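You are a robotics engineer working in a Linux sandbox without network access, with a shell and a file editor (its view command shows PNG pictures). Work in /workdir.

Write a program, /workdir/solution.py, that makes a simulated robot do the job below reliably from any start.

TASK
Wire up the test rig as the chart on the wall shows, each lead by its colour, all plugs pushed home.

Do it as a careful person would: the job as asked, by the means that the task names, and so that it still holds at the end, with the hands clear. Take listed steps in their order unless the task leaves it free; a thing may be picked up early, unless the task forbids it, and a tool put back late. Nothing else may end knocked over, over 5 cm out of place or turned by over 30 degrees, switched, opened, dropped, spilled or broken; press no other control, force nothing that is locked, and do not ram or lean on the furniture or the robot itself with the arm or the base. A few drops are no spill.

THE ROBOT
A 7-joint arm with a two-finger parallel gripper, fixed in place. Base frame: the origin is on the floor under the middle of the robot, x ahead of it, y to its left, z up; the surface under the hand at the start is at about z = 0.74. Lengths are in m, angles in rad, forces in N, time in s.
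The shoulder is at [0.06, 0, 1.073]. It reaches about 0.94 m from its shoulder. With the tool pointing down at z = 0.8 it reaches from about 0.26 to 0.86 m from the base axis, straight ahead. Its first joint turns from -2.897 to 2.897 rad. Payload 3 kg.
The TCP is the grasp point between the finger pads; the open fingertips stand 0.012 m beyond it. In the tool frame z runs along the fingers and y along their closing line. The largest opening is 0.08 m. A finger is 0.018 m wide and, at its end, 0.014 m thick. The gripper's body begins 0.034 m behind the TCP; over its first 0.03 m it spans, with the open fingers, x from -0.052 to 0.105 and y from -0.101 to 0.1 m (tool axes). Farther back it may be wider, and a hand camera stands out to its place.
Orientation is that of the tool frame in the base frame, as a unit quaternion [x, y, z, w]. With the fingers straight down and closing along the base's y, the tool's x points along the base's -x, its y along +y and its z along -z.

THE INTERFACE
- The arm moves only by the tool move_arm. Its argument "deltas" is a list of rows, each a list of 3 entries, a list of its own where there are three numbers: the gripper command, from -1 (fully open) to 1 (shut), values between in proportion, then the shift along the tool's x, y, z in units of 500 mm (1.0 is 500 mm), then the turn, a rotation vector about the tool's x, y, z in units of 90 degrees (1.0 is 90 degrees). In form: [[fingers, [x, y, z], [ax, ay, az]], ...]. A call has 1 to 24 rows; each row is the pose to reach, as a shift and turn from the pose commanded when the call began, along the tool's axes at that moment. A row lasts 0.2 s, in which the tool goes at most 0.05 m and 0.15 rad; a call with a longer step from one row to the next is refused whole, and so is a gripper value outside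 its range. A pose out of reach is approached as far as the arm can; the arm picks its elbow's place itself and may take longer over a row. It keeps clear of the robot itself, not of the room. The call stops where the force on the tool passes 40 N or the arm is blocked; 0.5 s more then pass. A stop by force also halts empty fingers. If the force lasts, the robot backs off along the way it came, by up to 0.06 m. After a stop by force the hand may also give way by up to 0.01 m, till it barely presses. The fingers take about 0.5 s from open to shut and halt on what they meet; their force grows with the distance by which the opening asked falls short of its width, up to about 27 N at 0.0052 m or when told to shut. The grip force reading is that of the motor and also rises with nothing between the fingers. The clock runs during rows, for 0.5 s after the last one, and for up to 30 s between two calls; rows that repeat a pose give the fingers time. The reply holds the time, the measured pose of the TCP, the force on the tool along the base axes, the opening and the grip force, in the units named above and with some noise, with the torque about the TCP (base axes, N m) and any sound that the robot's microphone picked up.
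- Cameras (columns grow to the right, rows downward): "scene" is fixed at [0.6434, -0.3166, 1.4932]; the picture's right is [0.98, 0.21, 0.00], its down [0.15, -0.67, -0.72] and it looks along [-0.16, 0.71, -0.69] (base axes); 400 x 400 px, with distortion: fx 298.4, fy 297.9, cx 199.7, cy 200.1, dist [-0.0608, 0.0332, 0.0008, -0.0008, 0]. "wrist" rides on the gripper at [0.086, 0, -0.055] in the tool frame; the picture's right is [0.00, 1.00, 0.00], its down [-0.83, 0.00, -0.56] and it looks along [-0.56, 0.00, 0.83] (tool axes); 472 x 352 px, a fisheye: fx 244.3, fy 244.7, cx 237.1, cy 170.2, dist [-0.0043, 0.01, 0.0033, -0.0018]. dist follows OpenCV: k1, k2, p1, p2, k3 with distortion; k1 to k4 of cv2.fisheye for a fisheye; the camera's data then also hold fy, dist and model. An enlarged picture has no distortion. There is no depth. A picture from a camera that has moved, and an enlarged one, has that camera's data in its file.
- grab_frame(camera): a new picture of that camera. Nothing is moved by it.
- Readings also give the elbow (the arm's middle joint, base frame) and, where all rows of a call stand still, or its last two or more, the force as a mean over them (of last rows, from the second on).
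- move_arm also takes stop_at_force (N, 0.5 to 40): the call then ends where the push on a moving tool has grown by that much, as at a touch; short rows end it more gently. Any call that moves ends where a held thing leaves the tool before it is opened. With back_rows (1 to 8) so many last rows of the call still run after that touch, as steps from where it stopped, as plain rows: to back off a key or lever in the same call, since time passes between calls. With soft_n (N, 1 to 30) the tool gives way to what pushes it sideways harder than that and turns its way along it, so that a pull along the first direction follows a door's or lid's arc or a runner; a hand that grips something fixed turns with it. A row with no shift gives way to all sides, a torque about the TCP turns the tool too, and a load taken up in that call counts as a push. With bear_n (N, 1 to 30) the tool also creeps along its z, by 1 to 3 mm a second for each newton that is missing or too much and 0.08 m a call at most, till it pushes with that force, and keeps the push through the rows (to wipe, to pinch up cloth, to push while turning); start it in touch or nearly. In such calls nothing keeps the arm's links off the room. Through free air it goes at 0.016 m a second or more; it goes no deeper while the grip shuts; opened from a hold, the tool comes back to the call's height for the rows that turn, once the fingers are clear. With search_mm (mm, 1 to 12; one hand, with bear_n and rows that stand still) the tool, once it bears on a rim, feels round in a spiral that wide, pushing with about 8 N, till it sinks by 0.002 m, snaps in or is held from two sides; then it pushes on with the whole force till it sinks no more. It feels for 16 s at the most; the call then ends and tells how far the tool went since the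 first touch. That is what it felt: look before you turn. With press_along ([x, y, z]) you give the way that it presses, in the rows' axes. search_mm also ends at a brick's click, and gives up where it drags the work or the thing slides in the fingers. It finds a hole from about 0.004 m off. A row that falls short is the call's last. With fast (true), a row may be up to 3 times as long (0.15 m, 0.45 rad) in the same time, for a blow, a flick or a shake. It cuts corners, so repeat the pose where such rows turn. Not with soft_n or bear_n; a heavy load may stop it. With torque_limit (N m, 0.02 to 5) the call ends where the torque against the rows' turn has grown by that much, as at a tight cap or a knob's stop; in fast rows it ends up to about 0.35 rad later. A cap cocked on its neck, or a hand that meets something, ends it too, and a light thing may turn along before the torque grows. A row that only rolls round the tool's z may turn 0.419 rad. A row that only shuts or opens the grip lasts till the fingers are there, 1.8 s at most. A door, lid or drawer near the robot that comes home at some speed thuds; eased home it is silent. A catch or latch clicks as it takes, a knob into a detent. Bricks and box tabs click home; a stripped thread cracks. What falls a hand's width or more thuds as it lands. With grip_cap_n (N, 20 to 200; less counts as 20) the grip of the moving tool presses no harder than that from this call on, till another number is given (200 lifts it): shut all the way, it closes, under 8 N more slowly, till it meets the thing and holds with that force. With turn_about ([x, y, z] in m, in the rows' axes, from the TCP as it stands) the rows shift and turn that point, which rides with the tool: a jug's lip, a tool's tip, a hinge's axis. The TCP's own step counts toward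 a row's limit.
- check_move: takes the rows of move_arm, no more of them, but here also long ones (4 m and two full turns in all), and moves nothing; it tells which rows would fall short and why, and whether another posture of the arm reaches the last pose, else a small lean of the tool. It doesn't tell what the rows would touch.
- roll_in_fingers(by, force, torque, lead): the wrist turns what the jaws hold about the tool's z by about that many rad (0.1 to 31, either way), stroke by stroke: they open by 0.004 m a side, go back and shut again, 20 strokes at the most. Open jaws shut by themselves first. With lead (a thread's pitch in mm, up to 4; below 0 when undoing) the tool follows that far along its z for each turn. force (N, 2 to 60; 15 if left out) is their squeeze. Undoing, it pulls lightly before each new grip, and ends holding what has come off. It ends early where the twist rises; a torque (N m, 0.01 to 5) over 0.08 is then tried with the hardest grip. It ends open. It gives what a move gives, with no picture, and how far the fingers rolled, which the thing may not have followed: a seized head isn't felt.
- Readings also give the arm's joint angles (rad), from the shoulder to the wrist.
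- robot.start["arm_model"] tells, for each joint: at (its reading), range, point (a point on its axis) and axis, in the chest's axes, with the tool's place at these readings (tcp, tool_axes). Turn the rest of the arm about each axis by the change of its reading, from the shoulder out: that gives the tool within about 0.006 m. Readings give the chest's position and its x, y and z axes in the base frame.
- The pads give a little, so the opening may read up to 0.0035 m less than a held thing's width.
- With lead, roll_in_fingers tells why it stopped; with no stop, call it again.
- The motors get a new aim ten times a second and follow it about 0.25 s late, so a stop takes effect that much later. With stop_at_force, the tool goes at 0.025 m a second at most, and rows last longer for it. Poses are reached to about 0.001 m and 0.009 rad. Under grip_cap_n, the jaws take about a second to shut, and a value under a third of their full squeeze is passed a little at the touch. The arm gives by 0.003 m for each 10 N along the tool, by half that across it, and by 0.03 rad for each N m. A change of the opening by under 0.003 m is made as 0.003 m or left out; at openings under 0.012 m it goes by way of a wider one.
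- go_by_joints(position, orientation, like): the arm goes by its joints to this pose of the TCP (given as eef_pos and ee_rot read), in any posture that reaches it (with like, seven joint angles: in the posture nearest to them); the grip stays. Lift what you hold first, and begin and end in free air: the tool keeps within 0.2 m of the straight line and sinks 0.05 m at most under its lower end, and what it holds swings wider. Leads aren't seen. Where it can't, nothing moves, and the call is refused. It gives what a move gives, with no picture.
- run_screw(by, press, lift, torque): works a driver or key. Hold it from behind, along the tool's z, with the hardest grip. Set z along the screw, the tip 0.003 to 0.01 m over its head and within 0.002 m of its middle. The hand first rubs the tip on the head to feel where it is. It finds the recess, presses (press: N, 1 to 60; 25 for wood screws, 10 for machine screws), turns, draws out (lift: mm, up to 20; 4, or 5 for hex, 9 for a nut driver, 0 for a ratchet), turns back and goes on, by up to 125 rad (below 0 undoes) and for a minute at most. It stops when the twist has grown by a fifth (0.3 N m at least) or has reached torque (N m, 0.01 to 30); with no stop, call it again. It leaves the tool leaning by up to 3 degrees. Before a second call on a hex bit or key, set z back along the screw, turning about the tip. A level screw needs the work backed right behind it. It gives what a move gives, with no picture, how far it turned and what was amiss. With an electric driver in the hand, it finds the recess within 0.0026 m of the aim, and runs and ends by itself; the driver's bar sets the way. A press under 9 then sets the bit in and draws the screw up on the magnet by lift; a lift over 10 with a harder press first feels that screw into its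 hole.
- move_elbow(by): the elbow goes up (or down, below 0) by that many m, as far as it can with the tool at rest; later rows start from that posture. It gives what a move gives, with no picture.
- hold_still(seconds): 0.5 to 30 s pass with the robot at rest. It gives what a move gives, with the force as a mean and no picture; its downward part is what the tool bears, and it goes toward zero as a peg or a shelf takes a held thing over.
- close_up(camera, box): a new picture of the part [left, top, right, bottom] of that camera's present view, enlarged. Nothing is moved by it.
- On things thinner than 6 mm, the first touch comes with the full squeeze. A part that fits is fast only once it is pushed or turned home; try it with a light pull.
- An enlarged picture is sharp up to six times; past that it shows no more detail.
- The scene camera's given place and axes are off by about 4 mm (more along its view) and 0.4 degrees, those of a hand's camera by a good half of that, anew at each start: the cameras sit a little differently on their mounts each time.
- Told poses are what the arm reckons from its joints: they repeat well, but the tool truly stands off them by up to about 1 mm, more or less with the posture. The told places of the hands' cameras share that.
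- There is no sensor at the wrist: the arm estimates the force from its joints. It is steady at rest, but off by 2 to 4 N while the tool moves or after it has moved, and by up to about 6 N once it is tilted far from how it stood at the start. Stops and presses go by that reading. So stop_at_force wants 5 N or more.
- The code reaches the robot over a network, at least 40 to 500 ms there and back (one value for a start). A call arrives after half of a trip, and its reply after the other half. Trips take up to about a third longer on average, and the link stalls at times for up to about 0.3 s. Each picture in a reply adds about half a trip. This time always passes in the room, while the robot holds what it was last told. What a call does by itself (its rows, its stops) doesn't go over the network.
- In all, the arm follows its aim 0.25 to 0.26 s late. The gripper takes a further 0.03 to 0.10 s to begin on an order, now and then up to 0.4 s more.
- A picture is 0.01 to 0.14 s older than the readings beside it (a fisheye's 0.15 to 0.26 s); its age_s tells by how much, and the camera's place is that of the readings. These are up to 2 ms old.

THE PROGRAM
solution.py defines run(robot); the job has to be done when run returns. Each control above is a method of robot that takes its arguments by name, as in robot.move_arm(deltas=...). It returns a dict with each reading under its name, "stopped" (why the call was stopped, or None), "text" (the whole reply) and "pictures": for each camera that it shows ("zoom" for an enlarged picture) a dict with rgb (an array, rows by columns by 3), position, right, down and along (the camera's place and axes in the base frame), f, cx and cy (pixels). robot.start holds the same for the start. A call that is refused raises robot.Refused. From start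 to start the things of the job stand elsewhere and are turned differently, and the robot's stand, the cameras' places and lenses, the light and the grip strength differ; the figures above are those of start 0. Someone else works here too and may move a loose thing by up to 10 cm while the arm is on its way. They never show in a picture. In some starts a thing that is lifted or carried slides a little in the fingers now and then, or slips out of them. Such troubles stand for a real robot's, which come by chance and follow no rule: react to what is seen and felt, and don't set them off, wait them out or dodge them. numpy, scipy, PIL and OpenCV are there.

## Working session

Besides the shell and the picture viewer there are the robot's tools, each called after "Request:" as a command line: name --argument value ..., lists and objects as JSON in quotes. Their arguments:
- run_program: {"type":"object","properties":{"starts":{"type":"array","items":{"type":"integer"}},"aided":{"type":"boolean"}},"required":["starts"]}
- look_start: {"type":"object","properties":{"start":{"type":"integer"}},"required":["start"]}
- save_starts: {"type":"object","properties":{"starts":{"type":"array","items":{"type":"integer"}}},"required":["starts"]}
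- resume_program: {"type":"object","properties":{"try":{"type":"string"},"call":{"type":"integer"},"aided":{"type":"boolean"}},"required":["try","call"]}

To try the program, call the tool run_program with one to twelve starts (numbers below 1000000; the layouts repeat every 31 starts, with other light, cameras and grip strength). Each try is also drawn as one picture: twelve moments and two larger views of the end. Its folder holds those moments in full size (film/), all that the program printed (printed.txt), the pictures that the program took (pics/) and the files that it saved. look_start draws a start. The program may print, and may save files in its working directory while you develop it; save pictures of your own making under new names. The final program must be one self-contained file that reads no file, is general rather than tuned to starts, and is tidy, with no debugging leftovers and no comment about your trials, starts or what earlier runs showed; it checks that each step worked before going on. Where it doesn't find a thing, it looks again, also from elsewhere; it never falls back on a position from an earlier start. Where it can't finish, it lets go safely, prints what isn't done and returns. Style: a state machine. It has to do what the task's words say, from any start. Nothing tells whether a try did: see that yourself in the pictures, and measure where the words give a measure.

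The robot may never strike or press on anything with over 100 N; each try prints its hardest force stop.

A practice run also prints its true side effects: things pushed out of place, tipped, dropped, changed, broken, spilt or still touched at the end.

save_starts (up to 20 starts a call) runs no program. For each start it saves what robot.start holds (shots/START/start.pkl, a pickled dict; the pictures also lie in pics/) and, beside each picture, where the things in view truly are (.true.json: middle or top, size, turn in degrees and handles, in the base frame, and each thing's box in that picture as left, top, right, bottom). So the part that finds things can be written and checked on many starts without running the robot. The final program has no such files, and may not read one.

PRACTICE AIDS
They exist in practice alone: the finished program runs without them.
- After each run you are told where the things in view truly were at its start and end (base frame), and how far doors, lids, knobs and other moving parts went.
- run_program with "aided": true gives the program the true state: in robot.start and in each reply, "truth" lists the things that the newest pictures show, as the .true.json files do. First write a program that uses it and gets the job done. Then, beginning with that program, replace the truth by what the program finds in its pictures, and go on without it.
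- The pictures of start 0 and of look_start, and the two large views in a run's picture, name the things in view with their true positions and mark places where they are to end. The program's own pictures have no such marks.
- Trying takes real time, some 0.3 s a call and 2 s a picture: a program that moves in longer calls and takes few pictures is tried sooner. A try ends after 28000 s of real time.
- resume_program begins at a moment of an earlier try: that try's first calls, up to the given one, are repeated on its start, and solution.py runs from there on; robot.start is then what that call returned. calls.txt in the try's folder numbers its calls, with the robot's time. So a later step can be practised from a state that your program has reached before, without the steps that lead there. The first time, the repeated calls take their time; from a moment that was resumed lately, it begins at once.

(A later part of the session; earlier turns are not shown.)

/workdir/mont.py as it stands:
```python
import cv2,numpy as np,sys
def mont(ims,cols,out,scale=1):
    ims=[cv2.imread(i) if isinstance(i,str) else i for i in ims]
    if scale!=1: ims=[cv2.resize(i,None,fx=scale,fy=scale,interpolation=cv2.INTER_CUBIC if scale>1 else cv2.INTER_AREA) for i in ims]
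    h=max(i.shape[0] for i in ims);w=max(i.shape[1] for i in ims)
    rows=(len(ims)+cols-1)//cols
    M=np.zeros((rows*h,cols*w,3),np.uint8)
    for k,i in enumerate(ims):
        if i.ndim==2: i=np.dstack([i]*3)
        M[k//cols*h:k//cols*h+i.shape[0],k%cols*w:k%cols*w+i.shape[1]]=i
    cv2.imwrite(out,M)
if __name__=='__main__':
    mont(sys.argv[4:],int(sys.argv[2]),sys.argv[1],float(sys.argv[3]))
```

```bash
cd /workdir && rm v/a.png; ls runs/016_start9/pics | tail -4; python3 -c "
from lib import *
ims=[cv2.imread(f) for f in sorted(glob.glob('runs/016_start9/pics/*.png'))][-15:]; mont(ims,5,'v/a.png',min(1,370/ims[0].shape[1]))
"
```

```text
090_zoom.json
090_zoom.png
091_zoom.json
091_zoom.png
```

View /workdir/v/a.png

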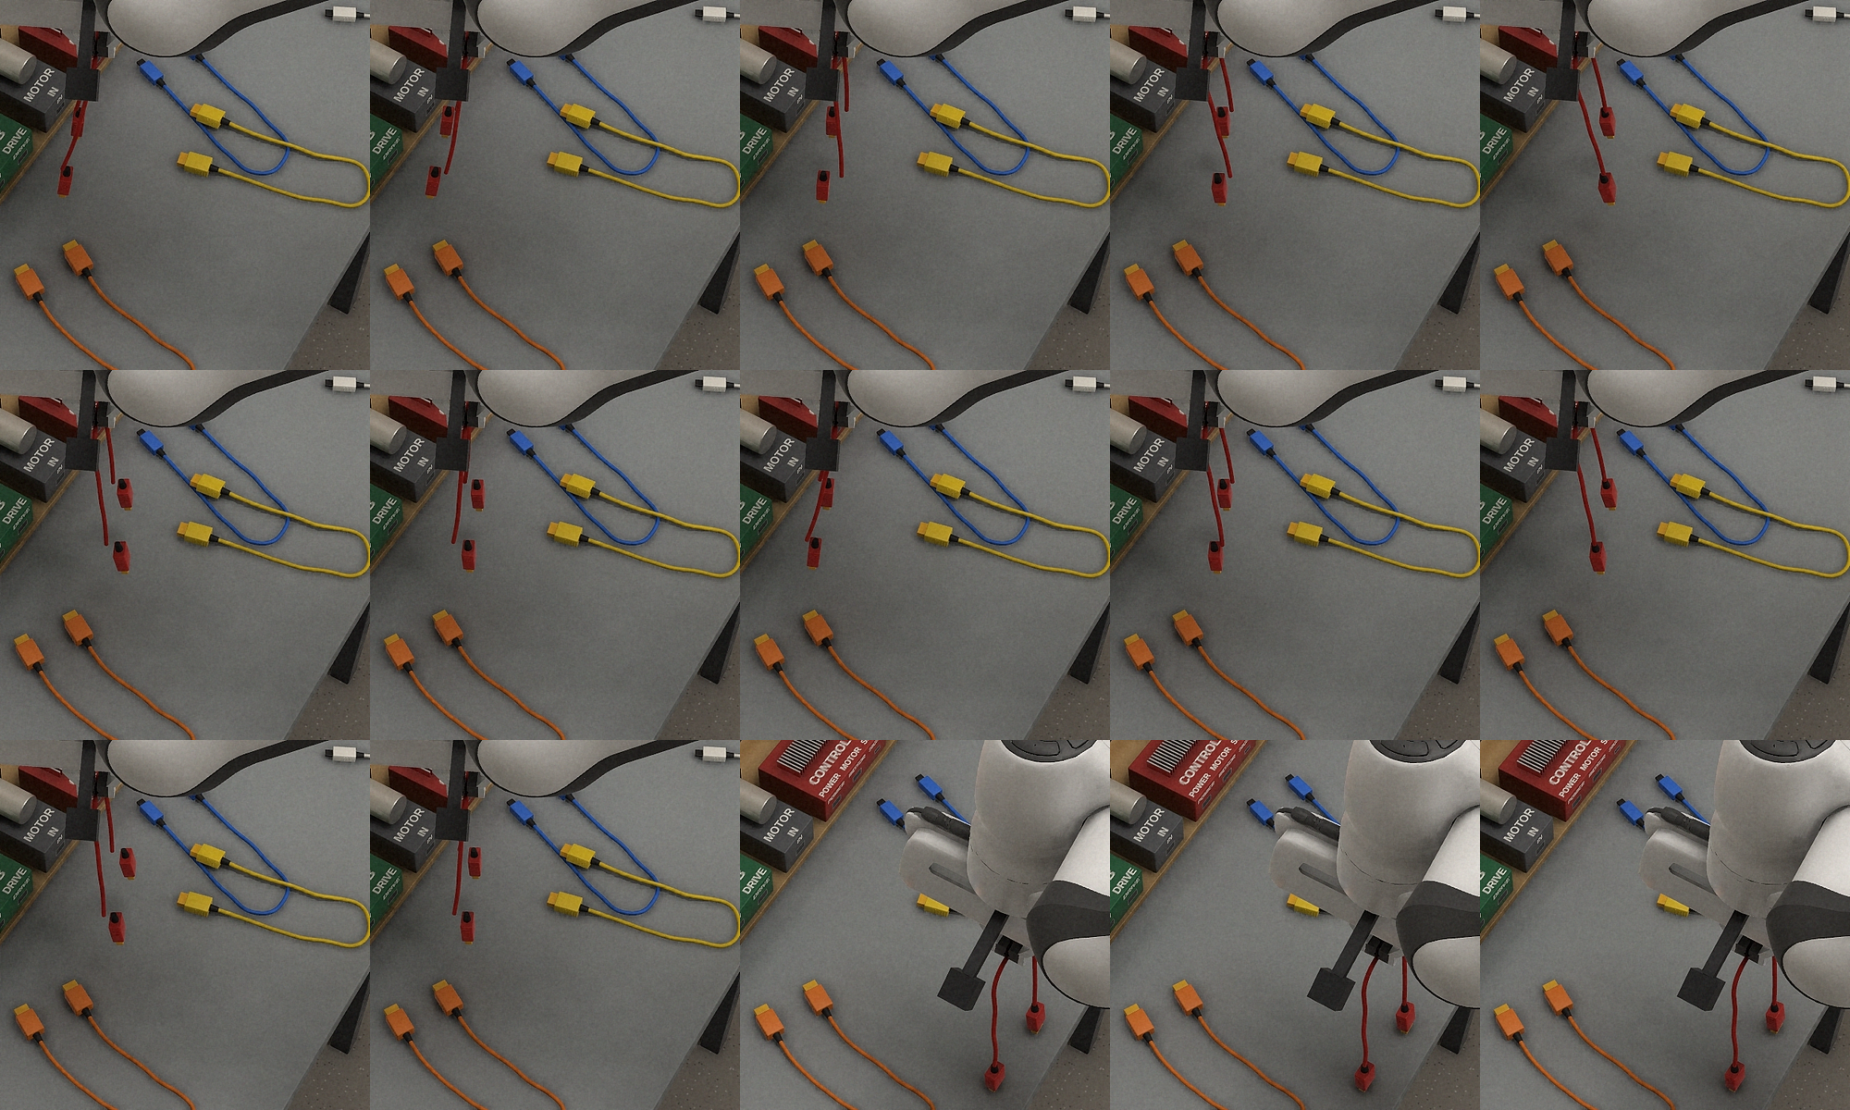

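```bash
cd /workdir && ls && cat build.sh && wc -l src/*.py && cat src/60_job.py
```

```text
build.sh
dev.py
dl.sh
ed.py
exp
lib.py
mont.py
old
pics
runs
shots
solution.py
src
start0
t1.py
t10.py
t11.py
t12.py
t13.py
t14.py
t15.py
t2.py
t3.py
t4.py
t5.py
t6.py
t7.py
t8.py
t9.py
v
#!/bin/bash
cd /workdir
if [ "$1" = final ]; then cat src/[0-8]*.py > solution.py; else cat src/[0-9]*.py $1 > solution.py; fi
python3 -c "import runpy; runpy.run_path('solution.py')" && wc -l solution.py
  174 src/10_geometry.py
  255 src/20_pictures.py
  200 src/30_plugs.py
   72 src/35_cords.py
  170 src/40_planning.py
   81 src/45_order.py
   95 src/50_robot.py
  486 src/60_job.py
   75 src/90_debug.py
 1608 total
# ---------------------------------------------------------------- the job

State = Enum("State", "FIND_RIG CALIBRATE FACE_RIG MEASURE_RIG READ_CHART SURVEY CHOOSE "
                      "INSPECT GRIP LIFT CARRY PUSH RELEASE WITHDRAW SET_DOWN "
                      "FREE_LEAD TAKE_CORD LAY_ASIDE TUG VERIFY PARK DONE")
MAX_SETBACKS = 16
CARRY_HEIGHT = 0.042


class Job:
    """The state machine. Each state is the method of its name, which returns the next state."""

    def __init__(self, robot):
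        self.robot, self.arm = robot, Arm(robot)
        self.camera = HandCamera(robot, self.arm)
        self.table_rgb = None
        self.wiring = {}             # socket: colour, as the chart has it
        self.seated = {}             # socket: the plug that is home in it
        self.leads = []              # as the last survey showed them
        self.setbacks = Counter()    # colour: tries that came to nothing
        self.stalls = Counter()      # colour: setbacks since its lead last got on
        self.moved = Counter()       # colour: times that its lead was moved by the cord
        self.searches = 0            # looks in a row that didn't show what was sought
        self.shunned = []            # grasp poses that led to nothing
        self.lead = self.plug = self.socket = self.aside = self.grasp = self.hold = self.hole = None

    def run(self):
        state = State.FIND_RIG
        try:
            while state is not State.DONE:
                state = getattr(self, state.name.lower())()
        except (Stuck, self.robot.Refused) as reason:
            print(f"Stopped in {state.name}: {reason}")
            self.let_go()
        self.report()

    # ------------------------------------------------------------ helpers

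    def go(self, pose):
        """Travel with empty hands; after a stop, try once more higher up."""
        if not any(self.arm.move(self.arm.route(pose, height)) for height in (0.06, 0.14)):
            raise Stuck("the arm is blocked")

    def look_from(self, eye, yaw=0.0, pitch=0.0):
        self.go(self.arm.space.viewpoint(np.array(eye), yaw, pitch, self.arm.opening))

    def look_at(self, place, radius):
        """A close-up with its pixels sorted; the fingers and the seated plugs are masked."""
        view = self.camera.close_up(place, radius)
        fingers = [self.arm.pose(solid + np.sign(solid - solid.mean(0)) * 0.0005) for solid in finger_solids(self.arm.width)]
        seated = [plug.pose(part * 1.15) for plug in self.seated.values() for part in PLUG_PARTS[plug.kind][:2]]
        view.classify(self.table_rgb, norm(place - view.pose.p), fingers + seated)
        return view

    def set_back(self, why, state=State.SURVEY):
        print(f"{self.lead.colour} lead: {why}")
        self.setbacks[self.lead.colour] += 1
        self.stalls[self.lead.colour] += 1
        return state

    def colours_to_do(self):
        return {colour for socket, colour in self.wiring.items()
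                if socket not in self.seated and self.setbacks[colour] + self.moved[colour] < MAX_SETBACKS}

    def holding(self):
        return self.arm.width > max(self.grasp.width - 0.005, 0.001)

    def haul(self, waypoints):
        """Move what the hand holds; tells whether it arrived."""
        return self.arm.haul(waypoints, wary=bool(self.lead.under)) and self.holding()

    def pinch(self, pose):
        """Go down to a pose and shut the fingers; tells whether they hold what the grasp is for."""
        arm = self.arm
        self.shunned.append(pose)
        if arm.move([pose], GENTLE, stop_at_force=7):
            arm.settle(pose)
        if arm.pose.p[2] < pose.p[2] + 0.004:
            arm.set_fingers(0)
            if self.holding() and arm.width < self.grasp.width + 0.002:
                return True
        self.drop()
        return False

    def drop(self):
        """Open the fingers a little and rise clear of the leads."""
        if self.arm.opening == 0:
            self.arm.set_fingers(max(self.arm.width + 0.007, 0.013))
        self.arm.move([self.arm.pose.shifted(z=0.045)], CARRYING)

    def check_hold(self):
        """Look how the plug sits in the fingers; returns the view if it can be pushed in so."""
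        hand = self.arm.pose
        expected = self.plug._replace(pose=hand * self.hold)
        view = self.look_at(expected.pose((0.008, 0, 0)), 0.028)
        guesses = [expected._replace(pose=expected.pose.varied([x, 0, 0, 0, tilt, 0]))
                   for x, tilt in ((0, 0), (-0.005, 0), (0.005, 0), (0, -0.25), (0, 0.25))]
        plug = fit_plug([view], guesses[:1], GRIPPED)
        if plug.match < 0.8:
            plug = fit_plug([view], guesses, GRIPPED)
        if plug.match < 0.55:
            return None
        self.hold = hand.inverse() * plug.pose
        at_home = home_pose(self.socket) * self.hold.inverse()
        space = self.arm.space
        fits = space.clearance(at_home, self.arm.width) > 0.0005 and space.spare_reach(at_home) > -0.005
        return view if fits and abs(self.arm.width - self.grasp.width + 0.0008) < 0.0013 else None

    def is_home(self, socket, look_first=False):
        """Whether a socket's plug is seen to be home, from where the hand is or else from near by."""
        home = Plug(self.wiring[socket], socket.kind, home_pose(socket), 0)
        for aside in [None] * look_first + [0, 0.04, -0.04]:
            if aside is not None:
                self.look_from((-0.09, socket.y + aside, 0.14))
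            guesses = [home._replace(pose=home.pose.shifted(x=x)) for x in (0, -0.004)]
            plug = fit_plug([self.look_at(home.pose.p, 0.03)], guesses, SEATED, 0.003)
            if plug.match > 0.5 and plug.pose.p[0] > -BODY_HALF - 0.002:
                return True
        return False

    def moves(self):
        loose = [lead for lead in self.leads if lead.colour in self.colours_to_do() and not self.seated.keys() & lead.sockets]
        fixed = [lead.cord for lead in self.leads if all(lead is not other for other in loose)]
        return rank_moves(loose, fixed, self.moved)

    def aside_pose(self, grasp):
        """Where the hand lets go of the cord's middle. The side of the lead that is up stays up."""
        cord = self.lead.cord
        bend = wrap(bearing(cord[MIDDLE + 5] - cord[MIDDLE]) - bearing(cord[MIDDLE] - cord[MIDDLE - 5]))
        return Pose((ASIDE_X + 0.022 - HALF_LEAD, self.aside, FINGER_END + 0.002),
                    attitude(-np.copysign(np.pi / 2, bend) - grasp.hold.yaw))

    def free_place(self):
        """A hand pose that lays the held plug on a bare part of the table, facing the rig if it can."""
        held, lead = self.arm.pose * self.hold, self.lead
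        cord = lead.cord if norm(lead.cord[0] - cord_end(self.plug)) > norm(lead.cord[-1] - cord_end(self.plug)) else lead.cord[::-1]
        partner, origin = plug_places(cord)
        outward = 1 if self.socket == lead.sockets[0] else -1
        places = np.array(list(product(np.arange(-0.26, -0.075, 0.01), np.arange(-0.39, 0.395, 0.01))))
        costs = (sum(crowding(places, other.cord) for other in self.leads if other is not lead)
                 + crowding(places, cord[:MIDDLE]) + 3 * norm(places - held.p[:2], axis=1)
                 + 2 * ramp(norm(places - origin, axis=1), 0.04, 0.02) + 9 * ramp(norm(places - partner, axis=1), 0.22, 0.4)
                 + ramp(outward * (places[:, 1] - partner[1]), 0.04, 0))
        for x, y in places[np.argsort(costs)]:
            yaw = np.sign(y - partner[1]) * ramp(partner[0] - x, 0.05, 0.2)
            pose = Pose((x, y, 0), attitude(yaw)) * self.hold.inverse()
            pose = Pose(pose.p, attitude(pose.yaw, np.clip(pose.pitch, -0.2, 0.55)))
            corners = np.vstack([*finger_solids(self.arm.width), self.hold(np.vstack(PLUG_PARTS[self.plug.kind]))])
            pose = pose.shifted(z=0.0012 - pose(corners)[:, 2].min())
            if self.arm.space.allows(pose, self.arm.width + 0.008, 0.001):
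                return pose
        raise Stuck("no place to lay the plug down")

    def let_go(self):
        """Lower what the hand holds, open it and raise it."""
        if self.arm.opening == 0:
            self.arm.move([self.arm.pose.shifted(z=0.017 - self.arm.pose.p[2])], GENTLE, stop_at_force=6)
        self.drop()
        self.arm.move([self.arm.pose.shifted(z=max(0.15 - self.arm.pose.p[2], 0))])

    def report(self):
        missing = [f"{colour} plug into socket {SOCKETS.index(socket) + 1} from the left"
                   for socket, colour in self.wiring.items() if socket not in self.seated]
        if not self.wiring:
            print("Not done: no lead is plugged in.")
        elif missing:
            print("Not done: " + "; ".join(missing) + ".")
        else:
            print("All plugs are home.")

    # ------------------------------------------------------------ states

    def find_rig(self):
        """Find the rig roughly with either camera, turning the hand to look round."""
        start = self.arm.pose
        for turn in (0.7, -0.7, 1.4, 0):
            scene = View(self.robot.grab_frame(camera="scene")["pictures"]["scene"])
            rig = find_rig(scene) or find_rig(self.camera.whole())
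            if rig:
                self.arm.set_rig(rig)
                return State.CALIBRATE
            self.arm.move([Pose(start.p, attitude(start.yaw + turn))])
        raise Stuck("the rig isn't to be seen")

    def calibrate(self):
        """Learn the table's colour, and from the fingers how the hand camera sits on its mount."""
        errors, colours = [], []
        for y, opening in ((0.0, 0.06), (0.0, 0.045), (0.1, 0.05), (-0.1, 0.035), (0.2, 0.07), (-0.2, 0.055)):
            self.look_from((-0.3, y, 0.22))
            self.arm.set_fingers(opening)
            view = self.camera.whole()
            table = points(np.linspace(-0.3, -0.03, 30)[:, None], y + np.linspace(-0.2, 0.2, 40), 0)
            colours.append(np.median(view.at(view.rgb, table)[view.shows(table)], 0))
            view = self.camera.close_up(self.arm.pose.p, opening / 2 + 0.022)
            view.pose = self.arm.pose.inverse() * view.pose
            error = find_mount_error(view, self.arm.width)
            if error is None:
                continue
            errors.append(error)
            alike = [other for other in errors if norm(other - error) < 0.0012]
            if len(alike) > 1:
                self.camera.mount_error, self.table_rgb = np.mean(alike, 0), np.mean(colours, 0)
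                return State.FACE_RIG
        raise Stuck("the hand camera doesn't show the fingers")

    def face_rig(self):
        """Find the rig again from straight in front, where no unit hides another."""
        for y in (0, 0.08, -0.08):
            self.look_from((-0.26, y + 0.03 * self.searches, 0.3), pitch=0.15)
            view = self.camera.whole()
            view.pose = self.arm.rig * view.pose
            rig = find_rig(view)
            if rig:
                self.arm.set_rig(rig)
                return State.MEASURE_RIG
        raise Stuck("the rig isn't to be seen from in front")

    def measure_rig(self):
        """Sight the sockets from close by and fit the rig's pose to them."""
        rig, views = self.arm.rig, []
        self.arm.opening = MAX_OPENING
        for index, aside in ((1, 0), (3, 0), (5, 0.06), (6, -0.06), (7, -0.04), (9, 0.03), (11, 0), (12, 0)):
            y = SOCKETS[index].y
            self.look_from((-0.16, y + aside, 0.14), pitch=0.3)
            view = self.camera.close_up((0, y, SOCKET_HEIGHT), 0.06)
            views.append((y, view, rig * view.pose))
        for doubt in (0.015, 0.0035):
            sightings = []
            for y, view, in_base in views:
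                view.pose = rig.inverse() * in_base
                places = {socket: find_socket(view, socket, doubt) for socket in SOCKETS if abs(socket.y - y) < 0.045}
                sightings += [(socket, in_base.p, rig(place)) for socket, place in places.items() if place is not None]
            rig, agreeing = fit_rig(rig, sightings) if sightings else (rig, ())
        if len(agreeing) >= 7:
            self.arm.set_rig(rig)
            self.searches = 0
            return State.READ_CHART
        self.searches += 1
        if self.searches > 2:
            raise Stuck("the sockets aren't to be seen")
        return State.FACE_RIG

    def read_chart(self):
        """Read the chart till two readings from different places agree."""
        readings = []
        for eye in ((-0.2, 0.04, 0.33), (-0.2, -0.04, 0.35), (-0.17, -0.1, 0.33), (-0.17, 0.1, 0.37), (-0.22, 0, 0.3)):
            self.look_from(eye, pitch=0.8)
            wiring = read_chart([self.camera.close_up((WALL, y, 0.27), 0.2) for y in (0.14, -0.14)])
            if wiring and wiring in readings:
                self.wiring = wiring
                return State.SURVEY
            readings.append(wiring)
        raise Stuck("the chart can't be read")

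    def survey(self):
        """Find the plugs from above, trace the cords and see which lead lies on which."""
        wanted = self.colours_to_do()
        if not wanted or self.searches > 5 or "pop" in self.arm.sounds:
            return State.VERIFY
        self.arm.opening = MAX_OPENING
        kinds = {colour: socket.kind for socket, colour in self.wiring.items()}
        found, paints = [], dict.fromkeys(kinds, 0)
        for k, y in enumerate((0.3, 0, -0.3)):
            if self.searches:
                self.look_from((*(-0.11, y) + (0.02, 0.08) * heading(2 * self.searches), 0.3), pitch=-0.3)
            elif k == 0:
                self.look_from((-0.17, 0, 0.38), pitch=-0.3)
            middle = np.array([-0.17, y, 0])
            view = self.look_at(middle, 0.19)
            for colour in kinds:
                paints[colour] = np.maximum(paints[colour], view.at(view.paint[colour] * view.before_rig, MAP))
            for colour in sorted(wanted):
                found += find_plugs(view, colour, kinds[colour], middle, 0.19)
        plugs, self.leads = distinct([*self.seated.values(), *found]), []
        for colour in kinds:
            own = [plug for plug in plugs if plug.colour == colour]
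            if own:
                self.leads.append(find_lead(paints, [socket for socket in SOCKETS if self.wiring[socket] == colour], own))
        for upper, lower in permutations(self.leads, 2):
            if lies_on(paints, upper, lower):
                lower.under.add(upper.colour)
        unseen = wanted - {lead.colour for lead in self.leads}
        self.searches = self.searches + 1 if unseen == wanted or (unseen and not self.searches) else 0
        return State.SURVEY if self.searches else State.CHOOSE

    def choose(self):
        """Finish a lead that is begun, or else make the move that leaves the least to do."""
        begun = [lead for lead in self.leads if lead.colour in self.colours_to_do() and self.seated.keys() & lead.sockets]
        if begun:
            self.lead, self.aside = min(begun, key=lambda lead: self.setbacks[lead.colour] // 3), None
            self.plug, (self.socket,) = self.lead.ends[1], set(self.lead.sockets) - set(self.seated)
        else:
            _, self.lead, self.aside = min(self.moves(), key=lambda move: move[0] + 0.1 * self.setbacks[move[1].colour])
            places = np.array([plug.pose.p[:2] for plug in self.lead.ends])
            _, index, self.socket, _ = first_plug(places, self.lead.sockets)
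            self.plug = self.lead.ends[index]
        if self.aside is not None:
            return State.TAKE_CORD
        return State.FREE_LEAD if self.stalls[self.lead.colour] % 3 == 2 else State.INSPECT

    def inspect(self):
        """Look at the plug from close by, from three sides if it lies among others, and plan the grasp."""
        plug, space = self.plug, self.arm.space
        yaw = np.clip(plug.pose.yaw, -1.6, 1.6)
        around = Pose(plug.pose.p, attitude(yaw))
        self.look_from(around((-0.035, 0, 0.15)), yaw, -0.1)
        views = [self.look_at(plug.pose.p, 0.045)]
        plugs = [other for other in find_plugs(views[0], plug.colour, plug.kind, plug.pose.p, 0.035)
                 if norm(other.pose.p - plug.pose.p) < (0.015 if plug.match else 0.04)]
        if not plugs:
            return self.set_back("the plug isn't where it was seen")
        plug = max(plugs, key=lambda other: other.match - 15 * norm(other.pose.p - plug.pose.p))
        clutter = find_clutter(views, plug)
        plain = plug.match > 0.85 and abs(plug.pose.roll) < 0.1 and clutter_cost(clutter, 0, -0.002, 0, 0.015, 0) < 3
        if not plain or self.stalls[plug.colour]:
            for side in (-1, 1):
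                self.look_from(around((-0.05 + 0.03 * side, 0.075 * side, 0.135)), yaw, -0.1)
                views.append(self.look_at(plug.pose.p, 0.045))
            plug = fit_plug(views, resting_guesses(plug), ANYHOW)
            clutter = find_clutter(views, plug)
            if plug.match < 0.5:
                return self.set_back("the plug doesn't show clearly")
        self.plug = plug
        self.grasp = plan_grasp(space, plug, self.socket, with_seated(clutter, plug, self.seated.values()), self.shunned)
        if self.grasp and self.grasp.cost < 50 + 15 * self.setbacks[plug.colour]:
            return State.GRIP
        return self.set_back("the fingers can't get at the plug", State.FREE_LEAD)

    def grip(self):
        """Look once more from just above the plug, then go down and shut the fingers on it."""
        arm, pose = self.arm, self.grasp.pose
        arm.opening = self.grasp.opening
        self.go(pose.shifted(z=0.03))
        seen = fit_plug([self.look_at(self.plug.pose.p, 0.03)], [self.plug], LYING)
        ahead, aside, _ = self.plug.pose.inverse()(seen.pose.p)
        if seen.match < 0.4 or abs(ahead) > 0.006 or abs(aside) > 0.004 or seen.pose.angle_to(self.plug.pose) > 0.15:
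            return self.set_back("the plug has moved")
        if not self.pinch(pose * Pose((0, aside, 0))):
            return self.set_back("the fingers didn't get the plug alone")
        self.hold = self.grasp.hold.shifted(*(pose.p - arm.pose.p) @ pose.R * (1, 0, 1))
        return State.LIFT

    def lift(self):
        """Raise the plug and look how it is held."""
        pose = self.arm.pose
        up = pose.shifted(z=CARRY_HEIGHT - (pose * self.hold).p[2])
        if self.haul([pose.shifted(z=0.008), up.shifted(x=min(-0.04 - up.p[0], 0))]) and self.check_hold():
            return State.CARRY
        return self.set_back("the plug didn't come up in good order", State.SET_DOWN)

    def carry(self):
        """Bring the plug in front of its socket, where one picture shows both."""
        arm = self.arm
        before = home_pose(self.socket).shifted(x=-0.019 - self.plug.kind.tip_length) * self.hold.inverse()
        above = before.shifted(z=CARRY_HEIGHT - SOCKET_HEIGHT)
        arrived = self.haul(arm.route(above, above.p[2])) and arm.haul([before], wary=True) and self.holding()
        view = self.check_hold() if arrived else None
        if not view:
            return self.set_back("the plug didn't get to the socket in good order", State.SET_DOWN)
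        self.hole = home_pose(self.socket)
        place = find_socket(view, self.socket, 0.0025)
        if place is not None:
            self.hole = self.hole.shifted(y=place[1] - self.socket.y, z=0.5 * (place[2] - SOCKET_HEIGHT))
        return State.PUSH

    def push(self):
        """Push the plug straight in till it snaps and stands firm."""
        arm = self.arm
        home = self.hole * self.hold.inverse()
        tilt = arm.space.lean(home.shifted(x=PUSH_BEYOND), self.hole((BODY_HALF + 0.005, 0, 0)))
        home = tilt * home
        arm.settle(home.shifted(x=-self.plug.kind.tip_length - 0.003))
        if not self.holding():
            return self.set_back("the plug slipped out", State.WITHDRAW)
        free = arm.force[0]
        arm.sounds.discard("snap")
        going = arm.move([home.shifted(x=PUSH_BEYOND)], CREEPING, stop_at_force=28)
        for _ in range(5):
            if not going or free - arm.force[0] > (20 if "snap" in arm.sounds else 30) or arm.pose.p[0] > home.p[0] + 0.004:
                break
            going = arm.move([arm.pose.shifted(x=0.0015)], CREEPING)
        short = home.p[0] - arm.pose.p[0]
        arm.move([arm.pose.shifted(x=-max(free - arm.force[0] - 5, 0) / ARM_STIFFNESS)])
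        if "snap" in arm.sounds or (short < 0.001 and self.holding()):
            return State.RELEASE
        return self.set_back("the plug didn't go in", State.WITHDRAW)

    def release(self):
        """Let go of the plug, rise and look whether it is home."""
        arm = self.arm
        arm.set_fingers(self.grasp.width + 0.006)
        arm.move([arm.pose.shifted(x=-0.002, z=0.012), arm.pose.shifted(x=-0.01, z=0.04)], CARRYING)
        if not self.is_home(self.socket, look_first=True):
            return self.set_back("the plug isn't home")
        self.seated[self.socket] = self.plug._replace(pose=home_pose(self.socket), match=np.inf)
        self.stalls[self.plug.colour], self.shunned = 0, []
        return State.SURVEY

    def withdraw(self):
        """Draw a plug that didn't go in back from the socket."""
        self.arm.move([self.arm.pose.shifted(x=-0.025)], GENTLE)
        return State.SET_DOWN

    def set_down(self):
        """Lay the held plug on a bare part of the table; if its cord is caught, lay it where it is."""
        arm = self.arm
        if self.holding():
            pose = self.free_place()
            above = pose.shifted(z=CARRY_HEIGHT - 0.006)
            arm.haul(arm.route(above, above.p[2]), wary=True)
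            arm.move([arm.pose.shifted(z=pose.p[2] - arm.pose.p[2])], GENTLE, stop_at_force=7)
        self.drop()
        return State.SURVEY

    def free_lead(self):
        """Decide how to get at an awkward plug: lay its whole lead aside or tug it out by its cord."""
        moves = [(cost, y) for cost, lead, y in self.moves() if lead is self.lead and y is not None]
        self.aside = min(moves)[1] if moves else None
        return State.TAKE_CORD

    def take_cord(self):
        """Pinch the cord where it lies free: in its middle to lay the lead aside, or else near the plug."""
        lead, space = self.lead, self.arm.space
        if self.aside is not None:
            best, spread = MIDDLE, 3
        else:
            nearer_start = norm(lead.cord[0] - cord_end(self.plug)) < norm(lead.cord[-1] - cord_end(self.plug))
            best, spread = (1 if nearer_start else LINKS - 1), 10
        links = {link: 30 * abs(link - best) / spread for link in range(1, LINKS) if abs(link - best) <= spread}
        place = np.r_[lead.cord[list(links)].mean(0), 0]
        self.look_from(place + (-0.02, 0, 0.2), pitch=-0.2)
        grasps = plan_cord_grasps(space, self.look_at(place, 0.07), lead, links, self.shunned)
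        if self.aside is not None:
            grasps = [grasp for grasp in grasps if space.allows(self.aside_pose(grasp), grasp.opening, 0)]
            if not grasps or grasps[0].cost > 50:
                self.aside = None
                return self.set_back("the fingers can't get at the cord's middle", State.TAKE_CORD)
        if not grasps:
            return self.set_back("the fingers can't get at the cord")
        self.grasp = grasps[0]
        self.arm.opening = self.grasp.opening
        self.go(self.grasp.pose.shifted(z=0.03))
        if not self.pinch(self.grasp.pose):
            return self.set_back("the fingers didn't get the cord alone")
        self.moved[lead.colour] += 1
        self.stalls[lead.colour] = 0
        return State.TUG if self.aside is None else State.LAY_ASIDE

    def lay_aside(self):
        """Hoist the lead by its middle and lay it out at the table's front edge, its plugs facing the rig."""
        arm = self.arm
        tips = np.mean([plug.pose((BODY_HALF, 0, 0)) for plug in self.lead.ends], 0)
        up = [arm.space.within_reach(pose) for pose in arc(arm.pose, (tips - arm.pose.p)[:2])]
        down = arc(self.aside_pose(self.grasp), np.array([HALF_LEAD - 0.015, 0]))[::-1]
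        if not (self.haul(up) and arm.move(down, CARRYING)):
            self.set_back("it didn't come away freely")
            if self.holding():
                arm.haul([up[0].shifted(z=0.01)], wary=True)
        self.drop()
        return State.SURVEY

    def tug(self):
        """Draw the plug back by its cord, out of whatever it lies in."""
        pose, plug = self.arm.pose, self.plug
        self.hold = pose.inverse() * Pose((*plug.pose.p[:2], plug.kind.body[1] / 2), attitude(plug.pose.yaw))
        self.arm.haul([pose.shifted(z=0.008), pose.shifted(*-0.03 * heading(plug.pose.yaw), 0.015)], wary=True)
        return State.SET_DOWN

    def verify(self):
        """Look along the row once more; a plug that has come out is taken up again."""
        self.arm.opening, again = MAX_OPENING, "pop" in self.arm.sounds
        self.arm.sounds.clear()
        for socket in SOCKETS:
            if socket in self.seated and not self.is_home(socket):
                colour, again = self.seated.pop(socket).colour, True
                print(f"{colour} lead: a plug has come out")
                self.setbacks[colour] += 1
        return State.SURVEY if again else State.PARK

    def park(self):
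        self.go(Pose((-0.25, 0, 0.25)))
        return State.DONE


def run(robot):
    Job(robot).run()
```

```bash
cd /workdir && cat src/40_planning.py src/45_order.py
```

```text
# ---------------------------------------------------------------- planning

# hold is the pose in the hand of what it takes.
Grasp = namedtuple("Grasp", "pose opening width hold cost")
PUSH_BEYOND = 0.006


def finger_solids(opening):
    """The corners of the two fingers, in the hand frame."""
    levels = ((-FINGER_END, FINGER_THICKNESS), (0.004, FINGER_THICKNESS), (0.024, 0.024), (0.034, 0.026))
    return [np.vstack([box((-FINGER_HALF, side * opening / 2, z), (FINGER_HALF, side * (opening / 2 + thickness), z))[::2]
                       for z, thickness in levels]) for side in (-1, 1)]


HAND_POINTS = np.vstack([
    points([[-0.017], [0.017], [-0.028], [0.028]], np.linspace(-0.101, 0.101, 13),
           [[0.034], [0.034], [0.1], [0.1]]).reshape(-1, 3),                       # body
    points([[-0.0964], [-0.11]], [-0.013, 0.013], [[0.048], [0.069]]).reshape(-1, 3),   # camera
    box((-0.05, -0.05, 0.2), (0.05, 0.05, 0.29))])                                 # wrist


class Workspace:
    """Where the hand can go, in the rig frame."""

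    def __init__(self, rig):
        self.shoulder = rig.inverse()(SHOULDER)

    def swing(self, pose):
        return wrap(pose.yaw - bearing(pose.p - self.shoulder))

    def spare_reach(self, pose):
        x, y, z = pose.inverse()(self.shoulder)
        return ARM_LENGTH - np.hypot(z - WRIST_ABOVE, np.hypot(x, y) - WRIST_ASIDE)

    @staticmethod
    def clearance(pose, opening):
        places = pose(np.vstack([HAND_POINTS, *finger_solids(opening)]))[:, None]
        low, high = np.array(FIXTURES).transpose(1, 0, 2)
        return np.maximum(low - places, places - high).max(2).min()

    def allows(self, pose, opening, margin):
        return (SWING_RANGE[0] < self.swing(pose) < SWING_RANGE[1] and self.spare_reach(pose) > 0
                and self.clearance(pose, opening) > margin)

    def within_reach(self, pose):
        """The pose, drawn in towards the robot as far as need be."""
        return pose.shifted(*heading(bearing(pose.p - self.shoulder)) * min(1.1 * self.spare_reach(pose), 0))

    def lean(self, pose, pivot):
        """The least tilt about a pivot, 0.07 rad at most, that brings a pose within reach."""
        axis = np.cross(pose.R[:, 2], self.shoulder - pivot) * (1, 1, 0)
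        for angle in np.linspace(0, 0.07, 15):
            tilt = Pose(pivot, Rotation.from_rotvec(angle * axis / norm(axis)).as_matrix()) * Pose(-pivot)
            if self.spare_reach(tilt * pose) > 0:
                break
        return tilt

    def steps(self, start, goal, stride):
        """Poses from start to goal; the hand turns the way that its wrist allows."""
        first, last = (np.r_[pose.p, bearing(pose.p - self.shoulder) + self.swing(pose), pose.pitch, pose.roll]
                       for pose in (start, goal))
        count = int(max(norm((last - first)[:3]) / stride, norm((last - first)[3:]) / 0.125)) + 1
        return [Pose(row[:3], attitude(*row[3:])) for row in np.linspace(first, last, count + 1)[1:]]

    def route(self, start, goal, opening, height):
        """Waypoints that rise to a height, cross clear of the fixtures and come down on the goal."""
        best, most = None, -np.inf
        for rise, back in product((0, 0.03, 0.07), (0, 0.06, 0.12)):
            up, over = (pose.shifted(z=max(height + rise - pose.p[2], 0)) for pose in (start, goal))
            way = [up, up.shifted(x=-back), over.shifted(x=-back), over] if back else [up, over]
            room = min(self.clearance(pose, opening) for a, b in zip(way, way[1:]) for pose in self.steps(a, b, 0.02))
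            if room > most + 0.001:
                best, most = way, room
            if room > 0.008:
                break
        return best + [goal]

    def viewpoint(self, eye, yaw, pitch, opening):
        """A hand pose, turned nearly as asked, that has the camera at or near a place."""
        towards = (self.shoulder - eye) / norm(self.shoulder - eye)
        options = product(np.arange(0, 0.3, 0.015), (0, 0.02, 0.05), (1, 0.7, 0.4, 0), (0, 0.15, 0.3))
        for nearer, higher, share, lean in sorted(options, key=lambda o: 25 * (o[0] + o[1]) + abs(yaw) * (1 - o[2]) + o[3]):
            turn = attitude(yaw * share, pitch + lean)
            pose = Pose(eye + nearer * towards - turn @ CAMERA_IN_HAND, turn).shifted(z=higher)
            if pose.p[2] > 0.05 and self.allows(pose, opening, 0.008):
                return pose
        raise Stuck("no place to look from")


def clutter_cost(clutter, turn, along, width, gap, floor):
    """How much lies on a plug or where the fingers come down and close, in weighted square millimetres."""
    def count(cells, margin):
        x, y = (cells @ attitude(turn)[:2, :2]).T
        return np.sum((np.abs(x - along) < FINGER_HALF + margin) & (np.abs(y) > width / 2 + 0.0015)
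                      & (np.abs(y) < width / 2 + gap + FINGER_THICKNESS + margin))
    flat = count(clutter.flat, 0.001) if floor < CORD_THICKNESS else 0
    return 0.6 * flat + 0.6 * count(clutter.high, 0.0) + 2 * count(clutter.thick, 0.001)


def shunning(pose, shunned):
    """The cost of a hand pose for being like those that led to nothing."""
    return sum(25 * ramp(norm(pose.p - other.p) + 0.02 * pose.angle_to(other), 0.010, 0.002) for other in shunned)


def plan_grasp(space, plug, socket, clutter, shunned):
    """The best way to take a plug so that it can be pushed into its socket, or None."""
    width, height, _ = plug.kind.body
    if abs(np.cos(plug.pose.roll)) < 0.7 and width > height:
        return None
    level = Pose((*plug.pose.p[:2], 0), attitude(plug.pose.yaw))
    rest = Pose((0, 0, plug.pose.p[2]), attitude(0, plug.pose.pitch))
    flank = rest(points(np.arange(-0.0115, 0.012, 0.001)[:, None], 0, np.arange(0.0005 - height / 2, height / 2, 0.001)))
    lowest = max(0.0015, plug.pose.p[2] - 0.006)
    pushed = home_pose(socket).shifted(x=PUSH_BEYOND)
    options = []
    for pitch, floor, along in product(np.radians([-12, -6, 0, 6, 12, 18, 24, 29, 32]),
                                       {lowest, max(lowest, CORD_THICKNESS + 0.0006)}, np.linspace(-0.010, 0, 6)):
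        tips = Pose((along, 0, floor + FINGER_HALF * abs(np.sin(pitch))), attitude(0, pitch))
        hand = tips * Pose((0, 0, FINGER_END))
        touch = tips.inverse()(flank)
        area = np.sum((np.abs(touch[..., 0]) < FINGER_HALF) & (touch[..., 2] > 0))
        hold = hand.inverse() * rest
        short = max(-space.spare_reach(pushed * hold.inverse()), 0)
        if area < 50 or short > 0.008 or space.clearance(home_pose(socket) * hold.inverse(), width) < 0.0015:
            continue
        cost = 900 / area + 250 * abs(along + 0.002) + 2000 * short + 10 * max(hold.pitch, 0)
        for turn, gap in product(np.radians([0, 12, 24, 36]), (0.004, 0.0025, 0.0015)):
            spread = gap + BODY_HALF * np.sin(turn)
            back = -np.copysign(turn, plug.pose.yaw)
            options.append((cost + 40 * turn + 0.008 / gap + clutter_cost(clutter, back, along, width, spread, floor),
                            level * Pose(R=attitude(back)) * hand, hold, width + 2 * spread))
    best = None
    for cost, pose, hold, opening in sorted(options, key=lambda option: option[0]):
        if best and cost >= best.cost:
            break
        cost += shunning(pose, shunned)
        if (not best or cost < best.cost) and space.allows(pose, opening, 0.0012):
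            best = Grasp(pose, opening, width, hold, cost)
    return best


def plan_cord_grasps(space, view, lead, links, shunned):
    """The ways to pinch a cord that a close-up shows, best first; links gives each choice of link its cost.

    The x axis of the hold runs along the cord, from the lead's first end to its second.
    """
    opening, across = 0.014, np.linspace(-0.008, 0.008, 33)
    fingertips = points(np.arange(-0.010, 0.0105, 0.001)[:, None], np.r_[-22:-4, 5:23] * 0.001, 0)
    grasps = []
    for link, cost in links.items():
        cord = Pose((*lead.cord[link], CORD_THICKNESS / 2), attitude(bearing(lead.cord[link + 1] - lead.cord[link - 1])))
        profile = view.at(view.paint[lead.colour], cord(points([[-0.003], [0], [0.003]], across, 0))).mean(0)
        if profile.max() < 0.6:
            continue
        cord = cord * Pose((0, np.average(across, weights=profile ** 2), 0))
        cost += 0.5 * view.at(np.maximum(view.things > 0.5, view.hidden), cord(fingertips), 1.0).sum()
        for flip, floor in product((0, np.pi), (-0.009, 0.0008)):
            pose = Pose((*cord.p[:2], floor + FINGER_END), attitude(cord.yaw + flip))
            if space.allows(pose, opening, 0.0005):
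                grasps.append(Grasp(pose, opening, CORD_THICKNESS, pose.inverse() * cord,
                                    cost + 100 * floor + abs(space.swing(pose)) + shunning(pose, shunned)))
    return sorted(grasps, key=lambda grasp: grasp.cost)


def arc(pose, offset):
    """The way that raises a cord's middle from a pose till its plugs, which lie at an offset, hang free."""
    poses = [pose.shifted(*offset * (1 - np.cos(angle)), HALF_LEAD * np.sin(angle)) for angle in np.linspace(0, np.pi / 2, 6)]
    return poses + [poses[-1].shifted(z=0.045)]


# ---------------------------------------------------------------- the order of work

# A wired lead hangs in a loop in front of its sockets and would trap loose plugs there, so some
# leads are first laid aside, along the table's front edge. Costs are counted in such moves.
ASIDE_X, ASIDE_HALF_WIDTH, ASIDE_CHOICES = -0.222, 0.037, 5


def u_shape(x, left, right):
    """The cord of a lead whose plugs lie side by side and face the rig."""
    side = np.linspace(1, -1, LINKS + 1)
    spread = np.sign(side) * np.interp(abs(side), (0, 0.17, 1), (0, 0.022, (left - right) / 2))
    back = np.interp(abs(side), (0, 0.07, 1), (0.146, 0.144, 0))
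    return np.stack([x - BODY_HALF - BOOT_LENGTH - back, (left + right) / 2 + spread], 1)


def crowding(places, cord):
    """The cost of a lead lying where the fingers have to get at each of the places."""
    return 0.5 * ramp(distances(places, cord), 0.03, 0.014) + 2 * ramp(distances(places, plug_places(cord)), 0.045, 0.027)


def burden(upper, lower):
    """The cost of one lead lying on a loose one, or round its plugs."""
    squeeze = (1, 0.7)   # a loop strays sideways more than lengthways
    loop = np.float32(np.vstack([upper, plug_places(upper)[::-1]]) * squeeze)
    depths = np.array([cv2.pointPolygonTest(loop, tuple(place * squeeze), True) for place in plug_places(lower)])
    return 2.5 * ramp(depths, -0.03, -0.012).sum() + 0.5 * ramp(distances(upper, lower).min(), 0.012, 0.006)


def first_plug(places, sockets):
    """Which of a lead's plugs to wire first, so that it neither passes the other nor drags it along.

    Returns the cost, the plug's index, its socket and where the other plug then lies.
    """
    options = []
    for index, socket, outward in zip(np.argsort(-places[:, 1]), sockets, (-1, 1)):
        x, y = places[1 - index]
        aside = outward * (y - socket.y)
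        cost = (1.5 * ramp(aside, 0.05, 0.02) + 20 * max(-aside, 0) + 1.5 * ramp(np.hypot(x, aside), 0.26, 0.34)
                + 1.2 * ramp(aside, 0.15, 0.25) * ramp(x, -0.09, -0.05) + 2 * ramp(norm(places[0] - places[1]), 0.036, 0.028))
        swing = max(0.1 * ramp(x, -0.1, -0.2) - aside, 0)
        options.append((cost + 2 * swing, index, socket, (x, y + outward * swing)))
    return min(options)


def rank_moves(leads, fixed, moved):
    """Each move that can be made now, as (cost of the whole job after it, lead, y to lay it aside at or None to wire it).

    leads are the loose ones, fixed the cords that stay, and moved tells how often each colour has been moved.
    """
    wired, spots, shapes, moves = ASIDE_CHOICES + 1, [], [], {}
    for lead in leads:
        left, right = (socket.y for socket in lead.sockets)
        low, high = sorted((lead.cord[:, 1].mean(), (left + right) / 2))
        spots.append(np.linspace(max(low - 0.07, -0.35), min(high + 0.07, 0.35), ASIDE_CHOICES))
        shapes.append([lead.cord, *(u_shape(ASIDE_X, y + ASIDE_HALF_WIDTH, y - ASIDE_HALF_WIDTH) for y in spots[-1]),
                       u_shape(-BODY_HALF, left, right)])
    steps = [(k, wired) for k in range(wired)] + [(0, k) for k in range(1, wired)]
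    for (index, lead), (start, end) in product(enumerate(leads), steps):
        source, target = shapes[index][start], shapes[index][end]
        if end == wired:
            cost, _, _, swung = first_plug(plug_places(source), lead.sockets)
            handled = np.vstack([plug_places(source), swung])
        else:
            cost, handled = 1 + moved[lead.colour] ** 2 / 3, np.vstack([plug_places(target), source[MIDDLE]])
        cost = np.float32(cost + sum(crowding(handled, cord).sum() for cord in fixed))
        for other, places in zip(leads, shapes):
            if other is not lead:
                costs = [crowding(handled, cord).sum() + (k < wired) * burden(target, cord) for k, cord in enumerate(places)]
                if start == 0 and other.colour in lead.under:
                    costs[0] += (burden(other.cord, source) + burden(source, other.cord)) / 2 + (end < wired)
                cost = np.add.outer(cost, np.float32(costs))
        moves[index, start, end] = cost
    to_go = np.full((wired + 1,) * len(leads), np.inf, np.float32)
    to_go.flat[-1] = 0
    for _, ((index, start, end), cost) in product(range(2 * len(leads)), moves.items()):
        by_place = np.moveaxis(to_go, index, 0)
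        by_place[start] = np.minimum(by_place[start], cost + by_place[end])
    return [(np.ravel(cost + np.moveaxis(to_go, index, 0)[end])[0], leads[index], spots[index][end - 1] if end < wired else None)
            for (index, start, end), cost in moves.items() if start == 0]
```

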